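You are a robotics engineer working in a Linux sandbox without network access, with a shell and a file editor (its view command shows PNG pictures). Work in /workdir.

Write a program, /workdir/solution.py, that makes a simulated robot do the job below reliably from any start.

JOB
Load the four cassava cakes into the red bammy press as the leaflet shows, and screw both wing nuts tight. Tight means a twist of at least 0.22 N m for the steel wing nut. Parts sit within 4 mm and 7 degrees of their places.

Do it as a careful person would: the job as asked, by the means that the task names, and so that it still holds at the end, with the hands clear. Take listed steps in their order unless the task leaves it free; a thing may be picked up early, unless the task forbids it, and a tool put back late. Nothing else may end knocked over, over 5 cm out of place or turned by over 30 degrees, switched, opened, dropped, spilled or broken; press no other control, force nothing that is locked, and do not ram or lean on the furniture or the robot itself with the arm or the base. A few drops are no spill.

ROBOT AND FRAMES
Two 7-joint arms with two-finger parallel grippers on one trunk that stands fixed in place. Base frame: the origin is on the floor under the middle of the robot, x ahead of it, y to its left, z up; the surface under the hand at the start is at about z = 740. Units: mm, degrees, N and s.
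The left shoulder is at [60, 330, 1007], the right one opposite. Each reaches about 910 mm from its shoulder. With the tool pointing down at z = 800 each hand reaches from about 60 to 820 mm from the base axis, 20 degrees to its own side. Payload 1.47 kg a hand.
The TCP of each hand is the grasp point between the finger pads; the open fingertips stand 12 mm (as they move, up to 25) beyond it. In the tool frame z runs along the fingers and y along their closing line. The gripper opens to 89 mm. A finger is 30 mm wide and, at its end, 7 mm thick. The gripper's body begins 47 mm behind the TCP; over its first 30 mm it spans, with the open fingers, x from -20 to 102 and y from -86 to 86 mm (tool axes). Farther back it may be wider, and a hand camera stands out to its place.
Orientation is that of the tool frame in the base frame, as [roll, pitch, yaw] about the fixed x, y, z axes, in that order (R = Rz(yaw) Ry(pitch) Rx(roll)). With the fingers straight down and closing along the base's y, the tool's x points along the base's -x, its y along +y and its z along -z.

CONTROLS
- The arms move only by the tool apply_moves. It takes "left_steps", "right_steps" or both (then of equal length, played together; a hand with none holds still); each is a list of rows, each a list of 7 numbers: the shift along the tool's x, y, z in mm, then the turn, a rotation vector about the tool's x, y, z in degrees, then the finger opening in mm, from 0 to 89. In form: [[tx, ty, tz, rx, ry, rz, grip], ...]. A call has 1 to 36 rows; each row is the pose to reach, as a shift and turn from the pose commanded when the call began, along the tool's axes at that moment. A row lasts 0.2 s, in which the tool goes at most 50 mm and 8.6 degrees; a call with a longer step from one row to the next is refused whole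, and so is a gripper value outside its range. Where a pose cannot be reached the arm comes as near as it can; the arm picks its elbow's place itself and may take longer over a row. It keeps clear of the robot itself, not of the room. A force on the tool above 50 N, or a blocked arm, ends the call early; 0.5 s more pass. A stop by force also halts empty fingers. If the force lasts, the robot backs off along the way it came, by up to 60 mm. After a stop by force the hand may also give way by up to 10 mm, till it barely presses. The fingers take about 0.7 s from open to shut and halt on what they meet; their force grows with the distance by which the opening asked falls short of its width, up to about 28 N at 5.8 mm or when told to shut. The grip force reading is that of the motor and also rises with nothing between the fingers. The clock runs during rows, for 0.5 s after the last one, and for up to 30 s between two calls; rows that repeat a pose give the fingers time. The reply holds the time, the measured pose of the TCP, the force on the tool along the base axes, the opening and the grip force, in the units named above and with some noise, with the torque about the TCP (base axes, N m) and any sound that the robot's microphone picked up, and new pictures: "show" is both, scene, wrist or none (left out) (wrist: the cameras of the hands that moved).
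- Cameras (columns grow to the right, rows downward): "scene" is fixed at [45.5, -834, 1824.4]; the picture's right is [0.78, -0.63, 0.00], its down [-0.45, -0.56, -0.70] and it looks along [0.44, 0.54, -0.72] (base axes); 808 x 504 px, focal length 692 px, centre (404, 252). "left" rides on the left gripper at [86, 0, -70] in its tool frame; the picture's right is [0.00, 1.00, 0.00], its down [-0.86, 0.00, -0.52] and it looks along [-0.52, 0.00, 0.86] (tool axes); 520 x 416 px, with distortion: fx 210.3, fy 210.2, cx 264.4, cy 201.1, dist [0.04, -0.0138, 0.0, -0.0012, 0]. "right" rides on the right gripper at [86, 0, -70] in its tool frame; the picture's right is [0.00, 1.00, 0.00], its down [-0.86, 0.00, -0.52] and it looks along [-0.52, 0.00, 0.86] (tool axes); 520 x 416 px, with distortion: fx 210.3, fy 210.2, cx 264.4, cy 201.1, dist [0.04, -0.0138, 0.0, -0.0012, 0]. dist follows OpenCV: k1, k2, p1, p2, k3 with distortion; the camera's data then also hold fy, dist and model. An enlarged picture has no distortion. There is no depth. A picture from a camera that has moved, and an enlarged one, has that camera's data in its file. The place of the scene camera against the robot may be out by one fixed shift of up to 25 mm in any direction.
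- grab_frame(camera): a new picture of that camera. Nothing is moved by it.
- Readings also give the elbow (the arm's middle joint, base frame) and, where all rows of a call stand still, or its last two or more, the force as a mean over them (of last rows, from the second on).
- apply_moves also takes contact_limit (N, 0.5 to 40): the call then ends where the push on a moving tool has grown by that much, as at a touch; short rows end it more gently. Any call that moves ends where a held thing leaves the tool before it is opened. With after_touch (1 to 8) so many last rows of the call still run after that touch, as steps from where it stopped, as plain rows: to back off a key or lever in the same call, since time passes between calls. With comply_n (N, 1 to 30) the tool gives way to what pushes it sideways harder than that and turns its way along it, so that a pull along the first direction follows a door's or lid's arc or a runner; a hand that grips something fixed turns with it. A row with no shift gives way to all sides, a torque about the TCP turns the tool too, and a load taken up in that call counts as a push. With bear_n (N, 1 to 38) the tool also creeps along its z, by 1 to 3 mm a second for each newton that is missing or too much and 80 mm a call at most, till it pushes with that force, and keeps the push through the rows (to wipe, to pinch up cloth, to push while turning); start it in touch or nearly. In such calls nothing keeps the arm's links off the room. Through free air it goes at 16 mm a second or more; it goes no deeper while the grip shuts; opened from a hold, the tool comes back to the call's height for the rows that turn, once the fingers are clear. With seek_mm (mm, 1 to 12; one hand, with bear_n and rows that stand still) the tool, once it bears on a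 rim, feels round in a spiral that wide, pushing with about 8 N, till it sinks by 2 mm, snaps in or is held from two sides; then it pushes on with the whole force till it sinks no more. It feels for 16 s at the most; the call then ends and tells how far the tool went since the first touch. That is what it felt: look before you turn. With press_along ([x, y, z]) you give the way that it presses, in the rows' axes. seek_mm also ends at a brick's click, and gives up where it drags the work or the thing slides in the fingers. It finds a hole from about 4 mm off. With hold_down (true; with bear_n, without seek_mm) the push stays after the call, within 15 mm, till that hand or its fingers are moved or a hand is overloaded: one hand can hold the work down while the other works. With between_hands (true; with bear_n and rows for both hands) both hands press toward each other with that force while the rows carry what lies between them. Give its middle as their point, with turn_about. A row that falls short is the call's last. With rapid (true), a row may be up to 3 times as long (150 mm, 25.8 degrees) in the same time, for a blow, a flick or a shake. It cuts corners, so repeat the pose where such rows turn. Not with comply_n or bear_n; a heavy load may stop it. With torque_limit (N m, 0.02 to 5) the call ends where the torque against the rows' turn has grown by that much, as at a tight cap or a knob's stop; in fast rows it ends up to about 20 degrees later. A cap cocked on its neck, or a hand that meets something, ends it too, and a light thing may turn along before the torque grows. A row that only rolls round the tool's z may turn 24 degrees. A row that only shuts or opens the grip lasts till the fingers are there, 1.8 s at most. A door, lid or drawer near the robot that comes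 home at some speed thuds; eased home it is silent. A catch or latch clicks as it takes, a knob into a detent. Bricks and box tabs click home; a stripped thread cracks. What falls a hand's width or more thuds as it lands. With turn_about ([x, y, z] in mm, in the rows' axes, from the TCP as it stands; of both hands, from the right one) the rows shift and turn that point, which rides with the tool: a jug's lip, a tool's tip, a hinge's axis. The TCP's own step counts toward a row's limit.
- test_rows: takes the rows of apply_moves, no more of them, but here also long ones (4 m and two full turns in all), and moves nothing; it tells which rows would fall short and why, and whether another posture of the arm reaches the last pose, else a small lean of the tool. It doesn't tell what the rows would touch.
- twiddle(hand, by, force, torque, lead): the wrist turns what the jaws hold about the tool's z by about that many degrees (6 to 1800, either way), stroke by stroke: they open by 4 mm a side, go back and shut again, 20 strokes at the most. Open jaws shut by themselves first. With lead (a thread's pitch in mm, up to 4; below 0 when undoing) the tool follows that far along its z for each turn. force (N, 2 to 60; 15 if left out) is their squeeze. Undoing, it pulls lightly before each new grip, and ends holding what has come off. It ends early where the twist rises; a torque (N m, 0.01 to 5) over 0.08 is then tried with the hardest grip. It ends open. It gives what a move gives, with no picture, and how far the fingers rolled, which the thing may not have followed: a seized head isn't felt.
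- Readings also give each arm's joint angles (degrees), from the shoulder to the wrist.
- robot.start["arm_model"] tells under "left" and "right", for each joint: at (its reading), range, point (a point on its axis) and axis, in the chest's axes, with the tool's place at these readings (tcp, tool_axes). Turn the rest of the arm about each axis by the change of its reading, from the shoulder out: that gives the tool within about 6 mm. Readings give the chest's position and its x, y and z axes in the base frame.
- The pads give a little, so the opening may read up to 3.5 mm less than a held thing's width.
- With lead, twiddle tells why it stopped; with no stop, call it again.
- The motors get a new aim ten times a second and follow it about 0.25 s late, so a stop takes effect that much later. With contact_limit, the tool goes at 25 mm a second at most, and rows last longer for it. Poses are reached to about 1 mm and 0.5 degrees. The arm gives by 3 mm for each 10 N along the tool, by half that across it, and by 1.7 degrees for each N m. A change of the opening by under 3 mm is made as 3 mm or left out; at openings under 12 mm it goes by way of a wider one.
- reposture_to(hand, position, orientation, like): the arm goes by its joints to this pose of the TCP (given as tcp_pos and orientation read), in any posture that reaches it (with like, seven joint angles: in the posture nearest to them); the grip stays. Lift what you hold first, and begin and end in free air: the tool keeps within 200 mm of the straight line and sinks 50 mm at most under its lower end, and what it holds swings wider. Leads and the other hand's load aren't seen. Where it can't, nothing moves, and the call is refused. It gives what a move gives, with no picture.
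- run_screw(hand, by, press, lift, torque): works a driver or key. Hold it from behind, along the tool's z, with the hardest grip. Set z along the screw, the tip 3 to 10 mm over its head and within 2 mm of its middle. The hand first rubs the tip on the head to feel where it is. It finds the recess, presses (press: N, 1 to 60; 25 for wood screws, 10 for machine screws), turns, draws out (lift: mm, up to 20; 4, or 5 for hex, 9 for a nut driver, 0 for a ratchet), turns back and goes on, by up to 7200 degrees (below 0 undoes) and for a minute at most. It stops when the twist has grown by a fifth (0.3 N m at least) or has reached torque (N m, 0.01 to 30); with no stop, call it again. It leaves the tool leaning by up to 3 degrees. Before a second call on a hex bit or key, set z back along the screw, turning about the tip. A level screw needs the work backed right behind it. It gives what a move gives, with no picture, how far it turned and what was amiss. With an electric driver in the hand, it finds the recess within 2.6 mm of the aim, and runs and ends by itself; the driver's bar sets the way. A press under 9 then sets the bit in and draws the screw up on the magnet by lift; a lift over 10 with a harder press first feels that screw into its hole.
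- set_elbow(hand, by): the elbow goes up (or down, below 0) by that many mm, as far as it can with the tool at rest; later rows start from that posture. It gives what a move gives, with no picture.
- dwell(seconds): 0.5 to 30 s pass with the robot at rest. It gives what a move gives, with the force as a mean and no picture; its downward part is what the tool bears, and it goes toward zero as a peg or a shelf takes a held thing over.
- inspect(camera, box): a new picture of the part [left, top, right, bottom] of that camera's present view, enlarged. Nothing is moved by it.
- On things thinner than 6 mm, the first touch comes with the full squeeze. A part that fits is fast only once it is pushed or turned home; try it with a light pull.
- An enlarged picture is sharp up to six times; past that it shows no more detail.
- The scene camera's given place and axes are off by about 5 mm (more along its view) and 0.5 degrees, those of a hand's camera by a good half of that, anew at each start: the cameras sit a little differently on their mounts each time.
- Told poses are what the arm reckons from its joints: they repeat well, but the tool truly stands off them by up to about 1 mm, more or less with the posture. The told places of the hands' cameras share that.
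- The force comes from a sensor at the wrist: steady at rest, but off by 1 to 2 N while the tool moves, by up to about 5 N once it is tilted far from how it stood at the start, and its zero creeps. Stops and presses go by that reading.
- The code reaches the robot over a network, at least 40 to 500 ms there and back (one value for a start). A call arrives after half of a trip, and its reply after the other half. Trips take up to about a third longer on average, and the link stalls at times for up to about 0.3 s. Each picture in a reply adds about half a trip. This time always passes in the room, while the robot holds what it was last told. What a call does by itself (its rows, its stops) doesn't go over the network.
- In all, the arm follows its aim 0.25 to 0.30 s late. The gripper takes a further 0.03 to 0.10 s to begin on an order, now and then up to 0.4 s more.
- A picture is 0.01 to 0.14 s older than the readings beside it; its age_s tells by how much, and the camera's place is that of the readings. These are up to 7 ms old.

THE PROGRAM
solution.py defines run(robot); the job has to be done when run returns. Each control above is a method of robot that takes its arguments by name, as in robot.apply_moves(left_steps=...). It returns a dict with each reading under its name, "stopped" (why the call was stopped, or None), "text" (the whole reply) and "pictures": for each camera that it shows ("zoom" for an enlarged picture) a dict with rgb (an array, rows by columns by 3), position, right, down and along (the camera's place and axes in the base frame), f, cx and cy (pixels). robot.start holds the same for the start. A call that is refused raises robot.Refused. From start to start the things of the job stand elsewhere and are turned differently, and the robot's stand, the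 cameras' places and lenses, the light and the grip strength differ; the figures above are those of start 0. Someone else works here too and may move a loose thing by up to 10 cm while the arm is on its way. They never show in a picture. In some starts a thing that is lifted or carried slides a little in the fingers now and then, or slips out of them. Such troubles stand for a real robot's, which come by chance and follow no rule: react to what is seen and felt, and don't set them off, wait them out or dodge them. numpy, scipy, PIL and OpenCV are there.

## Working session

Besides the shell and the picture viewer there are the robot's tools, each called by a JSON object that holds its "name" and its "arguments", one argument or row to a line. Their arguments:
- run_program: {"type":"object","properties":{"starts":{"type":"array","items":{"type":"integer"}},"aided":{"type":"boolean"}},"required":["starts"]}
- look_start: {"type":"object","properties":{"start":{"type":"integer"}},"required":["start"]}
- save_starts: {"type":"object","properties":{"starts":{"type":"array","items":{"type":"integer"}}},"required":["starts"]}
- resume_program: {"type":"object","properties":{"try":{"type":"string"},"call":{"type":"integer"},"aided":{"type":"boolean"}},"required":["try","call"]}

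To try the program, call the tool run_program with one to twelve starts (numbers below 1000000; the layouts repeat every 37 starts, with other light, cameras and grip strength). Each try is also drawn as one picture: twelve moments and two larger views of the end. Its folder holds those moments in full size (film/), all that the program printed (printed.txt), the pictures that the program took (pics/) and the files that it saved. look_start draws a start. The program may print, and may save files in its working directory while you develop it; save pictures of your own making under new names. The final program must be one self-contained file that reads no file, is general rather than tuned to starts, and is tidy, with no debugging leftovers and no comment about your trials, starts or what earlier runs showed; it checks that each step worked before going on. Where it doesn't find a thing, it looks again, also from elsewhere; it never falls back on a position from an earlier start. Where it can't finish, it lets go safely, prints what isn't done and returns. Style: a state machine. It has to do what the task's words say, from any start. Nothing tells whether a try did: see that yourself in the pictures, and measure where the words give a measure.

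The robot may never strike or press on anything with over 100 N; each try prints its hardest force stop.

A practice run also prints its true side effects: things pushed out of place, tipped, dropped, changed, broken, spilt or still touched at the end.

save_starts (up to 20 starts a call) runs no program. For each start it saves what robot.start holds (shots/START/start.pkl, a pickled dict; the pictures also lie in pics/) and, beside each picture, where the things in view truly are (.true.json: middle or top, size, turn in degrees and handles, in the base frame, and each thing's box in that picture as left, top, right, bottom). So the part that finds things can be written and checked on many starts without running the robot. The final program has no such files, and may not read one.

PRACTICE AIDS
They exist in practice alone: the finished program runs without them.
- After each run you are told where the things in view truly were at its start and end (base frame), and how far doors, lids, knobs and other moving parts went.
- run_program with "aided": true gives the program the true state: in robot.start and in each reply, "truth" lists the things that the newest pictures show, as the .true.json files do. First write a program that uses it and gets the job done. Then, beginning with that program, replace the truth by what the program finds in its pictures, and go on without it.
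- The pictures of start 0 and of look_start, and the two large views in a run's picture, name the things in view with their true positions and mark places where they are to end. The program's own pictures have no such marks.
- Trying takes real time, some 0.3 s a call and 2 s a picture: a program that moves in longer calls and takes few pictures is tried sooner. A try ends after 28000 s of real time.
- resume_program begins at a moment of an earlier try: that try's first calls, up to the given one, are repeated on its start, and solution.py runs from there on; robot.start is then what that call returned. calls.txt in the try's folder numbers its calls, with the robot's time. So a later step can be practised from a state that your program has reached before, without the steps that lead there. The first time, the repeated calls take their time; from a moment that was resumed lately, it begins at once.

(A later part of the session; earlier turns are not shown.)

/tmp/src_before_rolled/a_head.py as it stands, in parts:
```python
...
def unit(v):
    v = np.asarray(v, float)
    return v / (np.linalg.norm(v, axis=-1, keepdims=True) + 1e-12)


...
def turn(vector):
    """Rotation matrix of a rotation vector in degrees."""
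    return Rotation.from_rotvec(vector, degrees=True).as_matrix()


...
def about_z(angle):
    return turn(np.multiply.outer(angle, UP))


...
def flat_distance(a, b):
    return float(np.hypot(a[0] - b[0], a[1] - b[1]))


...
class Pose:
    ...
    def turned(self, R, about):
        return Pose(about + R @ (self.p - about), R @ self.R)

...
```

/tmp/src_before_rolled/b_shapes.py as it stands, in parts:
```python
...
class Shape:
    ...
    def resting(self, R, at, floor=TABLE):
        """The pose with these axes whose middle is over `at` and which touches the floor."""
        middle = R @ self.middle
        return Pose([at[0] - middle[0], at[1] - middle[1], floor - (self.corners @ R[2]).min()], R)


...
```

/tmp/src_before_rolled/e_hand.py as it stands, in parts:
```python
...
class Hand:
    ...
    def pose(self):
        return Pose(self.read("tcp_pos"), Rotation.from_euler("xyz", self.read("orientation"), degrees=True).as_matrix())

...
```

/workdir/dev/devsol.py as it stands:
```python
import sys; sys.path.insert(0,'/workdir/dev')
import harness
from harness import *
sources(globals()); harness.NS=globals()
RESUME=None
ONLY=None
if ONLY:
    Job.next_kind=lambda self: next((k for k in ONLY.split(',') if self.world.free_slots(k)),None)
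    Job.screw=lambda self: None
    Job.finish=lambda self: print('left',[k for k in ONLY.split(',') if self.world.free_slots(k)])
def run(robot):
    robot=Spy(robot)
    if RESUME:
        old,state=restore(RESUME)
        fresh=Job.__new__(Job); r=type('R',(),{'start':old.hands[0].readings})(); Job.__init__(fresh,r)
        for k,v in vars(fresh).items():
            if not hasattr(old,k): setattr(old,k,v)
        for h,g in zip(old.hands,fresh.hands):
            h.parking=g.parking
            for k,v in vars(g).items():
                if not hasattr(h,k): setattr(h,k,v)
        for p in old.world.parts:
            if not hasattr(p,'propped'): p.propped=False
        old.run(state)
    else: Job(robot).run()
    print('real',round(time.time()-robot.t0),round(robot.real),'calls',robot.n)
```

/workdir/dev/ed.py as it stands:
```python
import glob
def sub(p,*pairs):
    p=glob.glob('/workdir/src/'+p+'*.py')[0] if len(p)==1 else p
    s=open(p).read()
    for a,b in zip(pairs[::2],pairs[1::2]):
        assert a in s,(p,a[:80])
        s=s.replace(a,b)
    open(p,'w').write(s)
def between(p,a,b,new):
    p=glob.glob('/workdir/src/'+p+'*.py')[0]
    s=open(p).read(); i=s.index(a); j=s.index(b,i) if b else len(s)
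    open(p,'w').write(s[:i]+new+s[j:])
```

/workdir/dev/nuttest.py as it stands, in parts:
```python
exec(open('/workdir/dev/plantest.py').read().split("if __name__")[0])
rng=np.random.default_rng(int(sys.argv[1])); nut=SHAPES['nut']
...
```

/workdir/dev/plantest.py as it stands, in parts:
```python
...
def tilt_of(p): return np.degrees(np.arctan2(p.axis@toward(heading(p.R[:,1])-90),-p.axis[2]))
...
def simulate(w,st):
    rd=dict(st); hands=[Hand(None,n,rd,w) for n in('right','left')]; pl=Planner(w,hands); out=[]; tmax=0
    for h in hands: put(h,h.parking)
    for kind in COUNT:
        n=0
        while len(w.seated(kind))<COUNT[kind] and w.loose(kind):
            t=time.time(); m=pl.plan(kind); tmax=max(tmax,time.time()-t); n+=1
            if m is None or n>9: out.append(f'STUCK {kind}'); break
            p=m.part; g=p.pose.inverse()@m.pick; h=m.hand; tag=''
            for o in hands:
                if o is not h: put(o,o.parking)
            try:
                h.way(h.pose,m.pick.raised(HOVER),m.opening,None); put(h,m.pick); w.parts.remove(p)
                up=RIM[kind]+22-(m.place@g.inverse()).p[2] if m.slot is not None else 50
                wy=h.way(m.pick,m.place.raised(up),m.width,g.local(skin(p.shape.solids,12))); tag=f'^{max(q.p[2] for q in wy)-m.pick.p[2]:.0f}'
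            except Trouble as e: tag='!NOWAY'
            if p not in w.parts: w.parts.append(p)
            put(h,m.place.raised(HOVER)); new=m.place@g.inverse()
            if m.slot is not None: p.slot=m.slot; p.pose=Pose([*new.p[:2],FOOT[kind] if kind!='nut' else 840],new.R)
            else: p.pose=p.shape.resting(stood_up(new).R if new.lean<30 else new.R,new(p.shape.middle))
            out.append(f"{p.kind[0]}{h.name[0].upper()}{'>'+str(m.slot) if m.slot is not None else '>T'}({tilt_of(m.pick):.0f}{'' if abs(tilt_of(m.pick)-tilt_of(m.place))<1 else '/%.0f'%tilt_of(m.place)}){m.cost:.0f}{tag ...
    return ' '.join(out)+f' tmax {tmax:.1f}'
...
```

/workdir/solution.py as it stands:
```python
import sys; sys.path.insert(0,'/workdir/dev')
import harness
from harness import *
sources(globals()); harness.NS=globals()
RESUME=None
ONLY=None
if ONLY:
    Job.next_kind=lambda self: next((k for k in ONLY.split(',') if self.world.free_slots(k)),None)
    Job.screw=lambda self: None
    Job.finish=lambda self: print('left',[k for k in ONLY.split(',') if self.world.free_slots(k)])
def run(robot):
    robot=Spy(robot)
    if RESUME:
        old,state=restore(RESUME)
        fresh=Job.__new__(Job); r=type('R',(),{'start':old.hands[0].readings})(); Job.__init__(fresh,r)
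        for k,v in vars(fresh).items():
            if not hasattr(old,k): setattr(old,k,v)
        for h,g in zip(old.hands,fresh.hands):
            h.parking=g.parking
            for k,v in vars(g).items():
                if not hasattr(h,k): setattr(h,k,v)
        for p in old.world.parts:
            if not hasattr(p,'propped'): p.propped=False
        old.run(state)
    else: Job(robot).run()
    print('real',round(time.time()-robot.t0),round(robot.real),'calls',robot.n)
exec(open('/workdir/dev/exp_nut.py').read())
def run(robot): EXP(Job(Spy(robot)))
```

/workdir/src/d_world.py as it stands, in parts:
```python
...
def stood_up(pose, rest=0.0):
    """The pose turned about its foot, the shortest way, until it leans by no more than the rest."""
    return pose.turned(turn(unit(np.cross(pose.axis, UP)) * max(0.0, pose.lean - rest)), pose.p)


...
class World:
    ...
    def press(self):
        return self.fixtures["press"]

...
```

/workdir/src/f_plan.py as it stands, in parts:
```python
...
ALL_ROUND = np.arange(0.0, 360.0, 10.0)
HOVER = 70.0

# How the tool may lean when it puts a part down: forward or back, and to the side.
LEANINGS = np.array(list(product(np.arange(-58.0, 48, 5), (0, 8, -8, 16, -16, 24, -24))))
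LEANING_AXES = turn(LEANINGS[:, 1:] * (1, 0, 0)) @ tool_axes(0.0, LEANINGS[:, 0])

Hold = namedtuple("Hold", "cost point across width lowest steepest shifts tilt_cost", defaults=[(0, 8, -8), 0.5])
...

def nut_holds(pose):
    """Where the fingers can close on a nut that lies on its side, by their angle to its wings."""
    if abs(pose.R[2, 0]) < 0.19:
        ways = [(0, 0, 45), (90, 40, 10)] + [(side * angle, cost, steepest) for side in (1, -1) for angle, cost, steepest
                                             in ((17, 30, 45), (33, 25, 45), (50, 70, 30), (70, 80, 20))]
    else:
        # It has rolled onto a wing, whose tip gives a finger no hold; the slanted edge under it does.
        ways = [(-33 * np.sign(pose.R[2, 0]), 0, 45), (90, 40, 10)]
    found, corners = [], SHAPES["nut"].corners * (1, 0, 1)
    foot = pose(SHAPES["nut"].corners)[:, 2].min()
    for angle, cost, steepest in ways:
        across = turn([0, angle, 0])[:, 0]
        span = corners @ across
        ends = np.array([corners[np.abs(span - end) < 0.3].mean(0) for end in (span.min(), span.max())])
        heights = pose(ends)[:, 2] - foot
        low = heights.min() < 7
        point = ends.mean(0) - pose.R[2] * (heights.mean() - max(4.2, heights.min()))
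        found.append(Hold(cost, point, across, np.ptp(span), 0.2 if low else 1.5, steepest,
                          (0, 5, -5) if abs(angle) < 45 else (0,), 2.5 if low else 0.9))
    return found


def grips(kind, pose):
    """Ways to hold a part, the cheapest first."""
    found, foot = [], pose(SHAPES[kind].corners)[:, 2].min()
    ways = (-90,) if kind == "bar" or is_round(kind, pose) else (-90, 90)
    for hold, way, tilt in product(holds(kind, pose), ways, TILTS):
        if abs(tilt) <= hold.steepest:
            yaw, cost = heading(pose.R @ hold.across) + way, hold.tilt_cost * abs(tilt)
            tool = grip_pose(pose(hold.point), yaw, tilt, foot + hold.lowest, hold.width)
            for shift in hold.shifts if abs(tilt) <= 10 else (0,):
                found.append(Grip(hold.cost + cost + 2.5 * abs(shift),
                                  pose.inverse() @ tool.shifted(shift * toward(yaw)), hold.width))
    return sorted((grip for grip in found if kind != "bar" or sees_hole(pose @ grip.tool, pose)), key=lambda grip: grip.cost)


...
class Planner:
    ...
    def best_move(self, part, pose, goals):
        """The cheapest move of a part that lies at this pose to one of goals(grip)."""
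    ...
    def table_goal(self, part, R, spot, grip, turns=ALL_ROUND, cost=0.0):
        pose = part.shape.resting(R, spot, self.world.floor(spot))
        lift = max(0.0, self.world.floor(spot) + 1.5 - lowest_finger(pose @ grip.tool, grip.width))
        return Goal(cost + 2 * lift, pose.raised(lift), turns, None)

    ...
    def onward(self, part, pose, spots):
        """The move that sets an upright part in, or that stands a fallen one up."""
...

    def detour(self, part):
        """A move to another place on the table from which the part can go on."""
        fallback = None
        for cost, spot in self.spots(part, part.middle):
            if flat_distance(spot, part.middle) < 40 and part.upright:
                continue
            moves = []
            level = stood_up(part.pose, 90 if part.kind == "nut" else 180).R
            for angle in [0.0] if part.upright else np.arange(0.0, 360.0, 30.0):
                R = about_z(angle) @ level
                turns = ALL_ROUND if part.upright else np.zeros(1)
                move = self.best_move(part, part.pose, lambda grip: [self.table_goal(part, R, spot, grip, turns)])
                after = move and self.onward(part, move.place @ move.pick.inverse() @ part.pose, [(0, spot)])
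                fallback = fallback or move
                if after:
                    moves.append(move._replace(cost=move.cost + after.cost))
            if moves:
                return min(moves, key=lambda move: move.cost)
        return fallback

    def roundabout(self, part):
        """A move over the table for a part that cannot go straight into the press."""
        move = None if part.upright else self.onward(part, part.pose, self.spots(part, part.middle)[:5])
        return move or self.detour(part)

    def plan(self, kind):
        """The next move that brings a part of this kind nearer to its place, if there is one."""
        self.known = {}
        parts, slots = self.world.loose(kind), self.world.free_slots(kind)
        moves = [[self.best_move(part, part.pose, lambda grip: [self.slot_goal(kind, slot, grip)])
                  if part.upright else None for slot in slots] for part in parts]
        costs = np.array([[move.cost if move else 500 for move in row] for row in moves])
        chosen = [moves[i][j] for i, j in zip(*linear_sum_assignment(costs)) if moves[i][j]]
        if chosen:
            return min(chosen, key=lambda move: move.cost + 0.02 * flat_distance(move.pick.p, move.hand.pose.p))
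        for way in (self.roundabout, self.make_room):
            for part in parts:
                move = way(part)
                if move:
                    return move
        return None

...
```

```bash
cd /workdir && python - <<'E'
import sys; sys.path.insert(0,'dev')
from ed import *
between('f','    if abs(pose.R[2, 0]) < 0.19:','        across = turn([0, angle','''    found, corners = [], SHAPES["nut"].corners * (1, 0, 1)
    foot, rolled = pose(SHAPES["nut"].corners)[:, 2].min(), roll_of(pose)
    for angle, cost, steepest in NUT_HOLDS:
        # A wing tip that lies on the table gives a finger no hold; the slanted edge under it does.
        cost += LAST_RESORT * (rolled != 0 and angle not in (-33 * rolled, 90))
''')
sub('f','def nut_holds(pose):','''def roll_of(pose):
    """To which side a lying nut has rolled onto a wing; 0 if its wings are level."""
    return int(np.sign(pose.R[2, 0]) * (abs(pose.R[2, 0]) > 0.19))


def nut_holds(pose):''',
'HOVER = 70.0\n','''HOVER = 70.0
# Grips on a lying nut: the closing line's angle to the wings, its cost, the steepest tilt.
NUT_HOLDS = [(0, 0, 45), (90, 60, 10)] + [(side * angle, cost, steepest) for side in (1, -1) for angle, cost, steepest
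                                          in ((17, 30, 45), (33, 25, 45), (50, 90, 45), (70, 110, 30))]
LAST_RESORT = 300
''','2.5 * abs(shift)','0.3 * shift ** 2','cost + 2 * lift','cost + 3 * lift')
between('f','    def detour','    def plan(','''    def detour(self, part):
        """A move to another place on the table from which the part can go on."""
        fallback, attitudes = None, [part.pose]
        if part.kind == "nut" and not part.upright and not roll_of(part.pose):
            # On its hub alone a nut rolls away; tipped onto both wings it lies still.
            attitudes.insert(0, stood_up(part.pose, FALLEN["nut"][-1][0]))
        spots = [spot for _, spot in self.spots(part, part.middle)
                 if not part.upright or flat_distance(spot, part.middle) > 40]
        for attitude, spot in product(attitudes, spots[:20 if part.upright else 4]):
            moves = []
            for angle in [0.0] if part.upright else np.arange(0.0, 360.0, 30.0):
                R, turns = about_z(angle) @ attitude.R, ALL_ROUND if part.upright else np.zeros(1)
                move = self.best_move(part, part.pose, lambda grip: [self.table_goal(part, R, spot, grip, turns)])
                after = move and self.onward(part, part.shape.resting(move.place.R @ move.pick.R.T @ part.pose.R, spot), [(0, spot)])
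                fallback = fallback or move
                if after:
                    moves.append(move._replace(cost=move.cost + 0.3 * after.cost))
            if moves:
                return min(moves, key=lambda move: move.cost)
        return fallback

    def roundabout(self, part):
        """A move over the table for a part that cannot go straight into the press."""
        move = None if part.upright else self.onward(part, part.pose, self.spots(part, part.middle)[:5])
        if move and move.cost < LAST_RESORT:
            return move
        return min(filter(None, (move, self.detour(part))), key=lambda move: move.cost, default=None)

''')
sub('d','''until it leans by no more than the rest."""
    return pose.turned(turn(unit(np.cross(pose.axis, UP)) * max(0.0, pose.lean - rest)), pose.p)''','''until only this rest of a lean is left."""
    return pose.turned(turn(unit(np.cross(pose.axis, UP)) * (pose.lean - rest)), pose.p)''')
sub('dev/plantest.py','stood_up(new).R if new.lean<30','stood_up(new).R if new.lean<40')
sub('dev/plantest.py',"""/%.0f'%tilt_of(m.place)})""","""/%.0f'%tilt_of(m.place)}{'' if p.kind!='nut' or m.slot is not None else ' w%.0f r%.0f d%.0f'%(m.width,new.lean,new(p.shape.corners)[:,2].min()-740)})""")
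E
(python dev/plantest.py 0 1 2 3 4 5 6 7 8 9 > /tmp/o1 & python dev/plantest.py 10 11 12 13 14 15 16 17 18 19 > /tmp/o2; wait); cat /tmp/o1 /tmp/o2 | sed -E 's/[rcp][LR]>[0-3]\([-0-9]+\)[0-9]+\^[0-9]+ //g'
```

```text
0 (592, -71) bR>0(0)22^132 nR>0(0)6^132 nL>1(-10)7^132 tmax 1.1
1 (662, -141) bR>0(0)18^132 nR>0(0)30^132 nL>T(10/-58 w40 r28 d4)111^60 nL>1(-0)9^131 tmax 0.9
2 (592, -141) bR>0(0)18^132 nR>1(0)2^132 nL>T(10/-58 w40 r22 d0)46^60 nR>0(-20)11^131 tmax 1.1
3 (592, -71) bR>0(0)31^132 nR>0(0)11^132 nL>T(-20/42 w40 r28 d2)67^60 nL>1(-0)0^131 tmax 1.1
4 (662, -212) bR>0(0)22^132 nR>1(0)9^132 nL>T(5/-58 w40 r27 d0)44^60 nR>0(5)12^131 tmax 2.2
5 (662, -141) bR>0(0)19^132 nR>0(-5)7^132 nL>T(5/-58 w40 r27 d-0)39^60 nL>1(-0)9^131 tmax 1.1
6 (592, -212) bR>0(0)20^132 nR>0(-5)5^132 nR>T(5/-58 w40 r27 d0)37^60 nL>1(-0)1^131 tmax 2.2
7 (592, -212) bR>0(0)23^132 nR>1(0)1^132 nR>T(5/-58 w40 r27 d0)40^60 nR>0(-0)4^131 tmax 2.7
8 (662, -141) bR>0(0)19^132 nR>0(-5)14^132 nL>T(-20/42 w40 r28 d2)67^108 nL>1(-0)6^131 tmax 1.3
9 (592, -71) bR>0(0)20^132 nL>T(5/-58 w40 r27 d0)40^60 nL>1(-0)4^131 nR>T(0/-58 w40 r36 d0)99^84 nR>0(-0)4^131 tmax 1.0
10 (662, -212) bR>0(0)20^132 nR>0(-5)13^132 nL>T(5/-58 w40 r27 d0)42^72 nR>1(-5)11^131 tmax 0.9
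11 (592, -141) bR>0(0)24^132 nR>0(0)10^132 nL>T(5 w23 r122 d11)140^60 nL>T(30/-58 w40 r34 d8)146^60 nR>1(0)1^131 tmax 5.5
12 (592, -212) bR>0(0)20^132 nR>1(0)9^132 nL>T(-10/22 w40 r122 d4)80^60 nR>T(30/-58 w40 r34 d8)152^60 nR>0(-0)6^144 tmax 2.1
13 (662, -141) bR>0(0)21^132 nR>0(-5)11^132 nL>T(-45/-13 w40 r122 d2)100^60 nL>T(30/-58 w40 r34 d8)147^60 nL>1(0)9^131 tmax 2.9
14 (592, -212) bR>0(0)21^132 nL>T(30/-2 w40 r122 d2)78^60 nR>T(5/-58 w40 r27 d0)44^60 nR>1(0)4^131 nL>T(30/-58 w40 r34 d8)151^60 nR>0(-0)6^131 tmax 2.0
15 (592, -283) rL>T(20)18^60 bR>0(0)24^132 nR>1(0)2^132 nR>T(5/-58 w40 r28 d0)87^120 nR>0(0)4^131 tmax 1.3
16 (662, -141) bR>0(0)23^132 nL>1(-20)12^132 nR>T(10/-58 w40 r22 d-0)54^120 nR>0(-0)4^131 tmax 2.5
17 (592, -141) bL>0(0)27^132 nL>T(5/-58 w40 r27 d0)43^60 nR>0(0)2^131 nR>T(5/-58 w40 r27 d0)40^60 nR>1(-0)4^131 tmax 1.5
18 (592, -212) bR>0(0)25^132 nR>0(0)2^132 nL>T(5/-58 w40 r27 d0)35^60 nR>1(0)2^131 tmax 1.7
19 (592, -71) STUCK bar nL>T(10/-58 w40 r22 d0)46^60 nL>1(-0)4^131 nR>T(5/-58 w40 r27 d0)48^60 nR>0(-0)4^131 tmax 0.8
```

```bash
cd /workdir && ls && ls dev src && wc -l src/*.py && cat dev/res.sh
```

```text
dev
pics
runs
shots
solution.py
src
start0
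tmp_a.py
tmp_b.py
view
dev:
__pycache__
base.py
devsol.py
dimfit.py
drawworld.py
ed.py
exp_nut.py
fix11.npy
fix11b.npy
harness.py
kin.py
lg.sh
lib.py
mont.py
nuttest.py
plantest.py
press.pkl
res.sh
sets.py
sm.sh
survey_collect.py
surveytest.py
tr.py
vis.py

src:
a_head.py
b_shapes.py
c_view.py
d_world.py
e_hand.py
f_plan.py
g_job.py
   134 src/a_head.py
   210 src/b_shapes.py
   168 src/c_view.py
   401 src/d_world.py
   271 src/e_hand.py
   295 src/f_plan.py
   466 src/g_job.py
  1945 total
#!/bin/bash
# res.sh [pickle] [kinds] -> writes the dev solution.py, resuming from that state / only those kinds
cp /workdir/dev/devsol.py /workdir/solution.py
[ -n "$1" ] && sed -i "s#^RESUME=None#RESUME='$(realpath $1)'#" /workdir/solution.py
[ -n "$2" ] && sed -i "s#^ONLY=None#ONLY='$2'#" /workdir/solution.py
grep -E '^(RESUME|ONLY)' /workdir/solution.py
```

```bash
cd /workdir && cat dev/devsol.py && dev/res.sh "" nut && cat src/a_head.py src/b_shapes.py
```

```text
import sys; sys.path.insert(0,'/workdir/dev')
import harness
from harness import *
sources(globals()); harness.NS=globals()
RESUME=None
ONLY=None
if ONLY:
    Job.next_kind=lambda self: next((k for k in ONLY.split(',') if self.world.free_slots(k)),None)
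    Job.screw=lambda self: None
    Job.finish=lambda self: print('left',[k for k in ONLY.split(',') if self.world.free_slots(k)])
def run(robot):
    robot=Spy(robot)
    if RESUME:
        old,state=restore(RESUME)
        fresh=Job.__new__(Job); r=type('R',(),{'start':old.hands[0].readings})(); Job.__init__(fresh,r)
        for k,v in vars(fresh).items():
            if not hasattr(old,k): setattr(old,k,v)
        for h,g in zip(old.hands,fresh.hands):
            h.parking=g.parking
            for k,v in vars(g).items():
                if not hasattr(h,k): setattr(h,k,v)
        for p in old.world.parts:
            if not hasattr(p,'propped'): p.propped=False
        old.run(state)
    else: Job(robot).run()
    print('real',round(time.time()-robot.t0),round(robot.real),'calls',robot.n)
RESUME=None
ONLY='nut'
"""Loads four cassava cakes into the bammy press and screws both wing nuts tight.

The order is the leaflet's: rings, cakes, plungers, bar, wing nuts. Every part is found
with the hand cameras by fitting its outline, measured again in the fingers, lowered under
a force limit and checked before the next one is fetched. Units are mm, degrees and N.
"""
from collections import namedtuple
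from functools import lru_cache
from itertools import product

import cv2
import numpy as np
from scipy.optimize import least_squares, linear_sum_assignment
from scipy.spatial.transform import Rotation

UP = np.array([0.0, 0.0, 1.0])
TABLE = 740.0

# The press: heights in the base frame, places along its long axis.
PLATE_TOP, RIM_TOP, STUD_TOP = 760.0, 767.0, 849.5
PLATE_HALF = (178.0, 48.0)
SEATS = (-99.0, -33.0, 33.0, 99.0)
STUDS = (-153.0, 153.0)
DRAIN_RADIUS = 12.0
THREAD_PITCH = 1.25

# The leaflet stands on its lower edge and leans back.
LEAFLET_WIDTH, LEAFLET_DEPTH, LEAFLET_HEIGHT = 420.0, 193.0, 265.0
# How far from the press, ahead and to the sides, things can stand on the table.
WORKPLACE = np.array([355.0, 585.0])
TRAY_HALF, TRAY_FLOOR, TRAY_TOP = 90.0, 744.0, 752.0

# The hand: half the width of a pad, and its camera in the tool frame.
PAD_HALF = 16.0
CAMERA_PLACE = np.array([86.0, 0.0, -70.0])
CAMERA_AXES = np.array([[0.0, 1.0, 0.0], [-0.856, 0.0, -0.517], [-0.517, 0.0, 0.856]]).T
CAMERA_FOCAL, CAMERA_CENTRE, CAMERA_SIZE = 212.0, np.array([262.0, 204.0]), np.array([520, 416])


# ---------------------------------------------------------------- geometry

def unit(v):
    v = np.asarray(v, float)
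    return v / (np.linalg.norm(v, axis=-1, keepdims=True) + 1e-12)


def wrap(angle):
    return (angle + 180.0) % 360.0 - 180.0


def turn(vector):
    """Rotation matrix of a rotation vector in degrees."""
    return Rotation.from_rotvec(vector, degrees=True).as_matrix()


def turn_vector(matrix):
    return Rotation.from_matrix(matrix).as_rotvec(degrees=True)


def about_z(angle):
    return turn(np.multiply.outer(angle, UP))


def heading(v):
    return np.degrees(np.arctan2(v[..., 1], v[..., 0]))


def toward(angle):
    a = np.radians(angle)
    return np.stack([np.cos(a), np.sin(a), np.zeros_like(a)], -1)


def angle_between(a, b):
    return np.degrees(np.arccos(np.clip((unit(a) * unit(b)).sum(-1), -1, 1)))


def dot(a, b):
    return (a * b).sum(-1)


def flat_norm(v):
    return np.hypot(v[..., 0], v[..., 1])


def flat_distance(a, b):
    return float(np.hypot(a[0] - b[0], a[1] - b[1]))


def disc(radius, step):
    """Level shifts on a square grid, up to the radius."""
    line = np.arange(-int(radius / step), int(radius / step) + 1) * step
    grid = np.stack(np.meshgrid(line, line, 0.0), -1).reshape(-1, 3)
    return grid[flat_norm(grid) <= radius]


class Pose:
    """A frame: its origin p and its axes, the columns of R."""

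    def __init__(self, p, R=None):
        self.p = np.array(p, float)
        self.R = np.eye(3) if R is None else np.array(R, float)

    def __call__(self, points):
        return np.asarray(points, float) @ self.R.T + self.p

    def __matmul__(self, other):
        return Pose(self(other.p), self.R @ other.R)

    def local(self, points):
        return (np.asarray(points, float) - self.p) @ self.R

    def inverse(self):
        return Pose(-self.p @ self.R, self.R.T)

    def shifted(self, by):
        return Pose(self.p + by, self.R)

    def raised(self, by):
        return self.shifted(by * UP)

    def turned(self, R, about):
        return Pose(about + R @ (self.p - about), R @ self.R)

    def gap(self, other):
        """Distance and angle to another pose."""
        return np.linalg.norm(other.p - self.p), np.linalg.norm(turn_vector(self.R.T @ other.R))

    @property
    def axis(self):
        return self.R[:, 2]

    @property
    def lean(self):
        return angle_between(self.axis, UP)


# ---------------------------------------------------------------- shapes of the parts

def prism(corners, low, high, axes=(0, 1, 2)):
    """A convex polygon (counterclockwise) drawn out from low to high, as (planes, corners)."""
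    corners = np.array(corners, float)
    along = unit(np.roll(corners, -1, 0) - corners)
    out = np.c_[along[:, 1], -along[:, 0]]
    normals = np.vstack([np.c_[out, np.zeros(len(out))], UP, -UP])
    offsets = np.r_[(out * corners).sum(1), high, -low]
    points = np.vstack([np.c_[corners, np.full(len(corners), h)] for h in (low, high)])
    order = np.argsort(axes)
    return (normals[:, order], offsets), points[:, order]


def block(x, y, z):
    return prism([(x[0], y[0]), (x[1], y[0]), (x[1], y[1]), (x[0], y[1])], *z)


def drum(radius, low, high, x=0.0, y=0.0):
    return prism(toward(np.arange(0.0, 360.0, 15.0))[:, :2] * radius + (x, y), low, high)


def circle(radius, height, x=0.0):
    angles = np.linspace(0, 360, int(np.clip(radius * 3, 20, 60)), endpoint=False)
    return toward(angles) * radius + (x, 0, height), toward(angles + 90)


def segment(a, b, spacing=1.5):
    a, b = np.array(a, float), np.array(b, float)
    count = max(1, int(np.linalg.norm(b - a) / spacing))
    share = (np.arange(count)[:, None] + 0.5) / count
    return a + (b - a) * share, np.tile(unit(b - a), (count, 1))


class Shape:
    """A thing's convex pieces and the edges that a camera sees; z is its axis, its foot at z = 0."""

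    def __init__(self, solids, edges=(), walls=(), bore=0.0):
        self.solids, self.walls, self.bore = solids, walls, bore
        self.edges = list(edges)
        self.corners = np.vstack([s[1] for s in solids])
        self.low, self.high = self.corners.min(0), self.corners.max(0)
        self.middle = (self.low + self.high) / 2
        self.size = np.linalg.norm(self.corners - self.middle, axis=1).max()

    def hides(self, points, eye):
        """Which points lie behind or inside it, seen from the eye (all in its own frame)."""
        result, rays = np.zeros(len(points), bool), eye - points
        for (normals, offsets), _ in self.solids:
            room, rate = offsets - 0.3 - points @ normals.T, rays @ normals.T
            reach = room / np.where(np.abs(rate) < 1e-9, 1e-9, rate)
            result |= np.where(rate < 0, reach, 0).max(1).clip(0) < np.where(rate >= 0, reach, 1).min(1).clip(max=1)
        if self.bore:
            shares = [np.clip((z - points[:, 2:]) / (rays[:, 2:] + 1e-9), 0, 1) for z in (0, self.high[2])]
            result &= np.maximum(*[flat_norm(points + share * rays) for share in shares]) > self.bore + 0.1
        return result

    def outline(self, pose, eye, screens=()):
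        """Edge points and their tangents in its own frame, without those that are hidden."""
        here, edges = pose.local(eye), list(self.edges)
        spacing = max(2.0, 0.7 / (flat_norm(unit(here)) + 1e-6))
        for radius, low, high in self.walls:
            span = np.degrees(np.arccos(min(1.0, radius / (flat_norm(here) + 1e-6))))
            for side in (-span, span) if span > 45 else ():
                foot = toward(heading(here) + side) * radius
                edges.append(segment(foot + low * UP, foot + high * UP, spacing))
        points, tangents = (np.vstack(column) for column in zip(*edges))
        seen = ~self.hides(points, here)
        for shape, place in screens:
            seen[seen] = ~shape.hides(place.local(pose(points[seen])), place.local(eye))
        return points[seen], tangents[seen]

    def distance(self, points, limit):
        """Distance of points in the thing's frame from it, up to the limit; never too long."""
        result = np.full(len(points), float(limit))
        for (normals, offsets), corners in self.solids:
            near = ((points > corners.min(0) - limit) & (points < corners.max(0) + limit)).all(1)
            result[near] = np.minimum(result[near], (points[near] @ normals.T - offsets).max(1, initial=-99))
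        return result

    def resting(self, R, at, floor=TABLE):
        """The pose with these axes whose middle is over `at` and which touches the floor."""
        middle = R @ self.middle
        return Pose([at[0] - middle[0], at[1] - middle[1], floor - (self.corners @ R[2]).min()], R)


def nut_shape():
    wing = np.array([(8.0, 1.0), (12.7, 2.3), (19.75, 13.0), (19.75, 20.0), (17.0, 22.8),
                     (13.3, 21.8), (8.0, 10.3)])
    solids = [drum(9.0, 0, 12)]
    edges = [circle(r, h) for r in (9.0, 4.25) for h in (0, 12)]
    for side in (1, -1):
        corners = (wing * (side, 1))[::side]
        solids.append(prism(corners, -2.2, 2.2, axes=(0, 2, 1)))
        edges += [segment((a[0], y, a[1]), (b[0], y, b[1]))
                  for a, b in zip(corners, corners[1:]) for y in (-2.05, 2.05)]
    return Shape(solids, edges, [(9.0, 0, 12)])


def cake_shape(squeeze=1.0):
    """A cake; between the fingers it is narrower along its y."""
    scale, outline = np.array([1.0, squeeze, 1.0]), toward(np.arange(0.0, 360.0, 15.0))
    solids = [prism((outline * radius * scale)[:, :2], low, 22 - low) for radius, low in ((21, 1.5), (19.5, 0))]
    circles = (circle(19.45, 22), circle(19.45, 0), circle(20.9, 1.5))
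    return Shape(solids, [(points * scale, unit(tangents * scale)) for points, tangents in circles],
                 [(20.9, 1.5, 20.5)] if squeeze == 1 else ())


def bar_shape():
    edges = rectangle(172, 17, 0, 1, 5.0) + rectangle(172, 17, 18, 1, 5.0) + [circle(5.0, 18, x) for x in STUDS]
    return Shape([block((-172, 172), (-17, 17), (0, 18))], edges)


def rectangle(x, y, z, corner, spacing=6.0):
    """The straight parts of a level rectangle with round corners."""
    return ([segment((corner - x, side * y, z), (x - corner, side * y, z), spacing) for side in (1, -1)]
            + [segment((side * x, corner - y, z), (side * x, y - corner, z), spacing) for side in (1, -1)])


def press_shape():
    (x, y), plate, rim, tip = PLATE_HALF, PLATE_TOP - TABLE, RIM_TOP - TABLE, STUD_TOP - TABLE
    solids = [block((-x, x), (-y, y), (0, plate))]
    solids += [drum(30.5, plate, rim, seat) for seat in SEATS] + [drum(4.0, plate, tip, stud) for stud in STUDS]
    solids += [drum(7.5, plate, plate + 5, 165 * i, 36 * j) for i in (1, -1) for j in (1, -1)]
    return Shape(solids, [circle(r, rim, seat) for seat in SEATS for r in (26.25, 30.45)])


def tray_shape():
    half, top = TRAY_HALF, TRAY_TOP - TABLE
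    whole = (-half, half)
    solids = [block(whole, whole, (0, TRAY_FLOOR - TABLE))]
    for wall in ((-half, 5 - half), (half - 5, half)):
        solids += [block(wall, whole, (0, top)), block(whole, wall, (0, top))]
    return Shape(solids, rectangle(half, half, top - 1, 15))


def leaflet_shape():
    """The origin is the middle of its lower edge; y points to its back."""
    half = LEAFLET_WIDTH / 2
    top = np.array([0, LEAFLET_DEPTH / 2, LEAFLET_HEIGHT])
    solid = prism([(0, 0), (LEAFLET_DEPTH, 0), top[1:]], -half, half, axes=(1, 2, 0))
    ends = [np.array([x, 0, 1.0]) for x in (-half, half)]
    return Shape([solid], [segment(*ends, 8.0)] + [segment(end, end + top / 3, 4.0) for end in ends])


SHAPES = {
    "press": press_shape(),
    "tray": tray_shape(),
    "leaflet": leaflet_shape(),
    "ring": Shape([drum(25.5, 0, 36)], [circle(r, h) for r in (25.4, 22.4) for h in (0, 36)],
                  [(25.4, 0, 36)], bore=22.5),
    "cake": cake_shape(),
    "squeezed cake": cake_shape(0.91),
    "cake top": Shape([drum(19.5, 0, 22)], [circle(19.45, 22)]),
    "plunger": Shape([drum(21.5, 0, 11), drum(11.0, 11, 38.7), drum(10.0, 11, 40)],
                     [circle(21.5, 11), circle(21.5, 0), circle(10.9, 11), circle(10.9, 38.7)],
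                     [(21.5, 0, 11), (10.9, 11, 38)]),
    "bar": bar_shape(),
    "bar end": Shape([block((-172, 172), (-17, 17), (0, 18))], [circle(5.0, 18, x) for x in STUDS]),
    "nut": nut_shape(),
    "seat": Shape([drum(30.5, -7, 0)], [circle(r, 0) for r in (26.25, 30.45)]),
    "stud": Shape([drum(4.0, -89, -1), drum(3.0, -1, 0)], [circle(3.0, 0)], [(4.0, -70, -2)]),
}


def fingertip(opening):
    """How far the fingertips stand beyond the TCP; the linkage lengthens as it shuts."""
    return float(np.sqrt(55.0 ** 2 - (opening / 2 - 9.0) ** 2) - 29.7)


def finger_solids(opening):
    """Pads, ribs and linkage in the tool frame."""
    tip, half = fingertip(opening), opening / 2
    pieces = ((PAD_HALF, 7, 0, 41), (8, 13, 7, 41), (12, 27, 41, 55), (16, max(46, 70 - half), 55, 90))
    return [block((-width, width), sorted((side * half, side * (half + out))), (tip - back, tip - front))
            for side in (1, -1) for width, out, front, back in pieces]


PALM = [block((-25, 25), (-54, 54), (-150, -46))]
FITTINGS = [block((74, 110), (-14, 14), (-101, -66)), block((-57, 90), (-22, 22), (-150, -82)),
            block((-38, 38), (-54, 54), (-150, -77))]
WRIST = [block((-40, 40), (-40, 40), (-190, -150)), block((-60, 60), (-60, 60), (-300, -190))]


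def skin(solids, spacing):
    """Points all over the faces of the boxes round these solids."""
    points = []
    for _, corners in solids:
        low, high = corners.min(0), corners.max(0)
        lines = [np.linspace(a, b, int(np.ceil((b - a) / spacing)) + 1) for a, b in zip(low, high)]
        grid = np.stack(np.meshgrid(*lines), -1).reshape(-1, 3)
        points.append(grid[(np.isclose(grid, low) | np.isclose(grid, high)).any(1)])
    return np.vstack(points)


@lru_cache(maxsize=None)
def hand_points(opening, swept):
    """Points on the hand in the tool frame, and the room that each needs besides.

    With swept, they include the room through which the fingers shut.
    """
    fingers = finger_solids(opening)
    between = [block((-PAD_HALF, PAD_HALF), (-opening / 2, opening / 2), (0, fingertip(18)))] * swept
    groups = ((skin(fingers[:2] + fingers[4:6] + between, 7), 0), (skin(fingers[2:4] + fingers[6:], 12), 3),
              (skin(PALM + FITTINGS, 17), 5), (skin(WRIST, 30), 14))
    return np.vstack([g[0] for g in groups]), np.concatenate([np.full(len(g[0]), g[1]) for g in groups])
```

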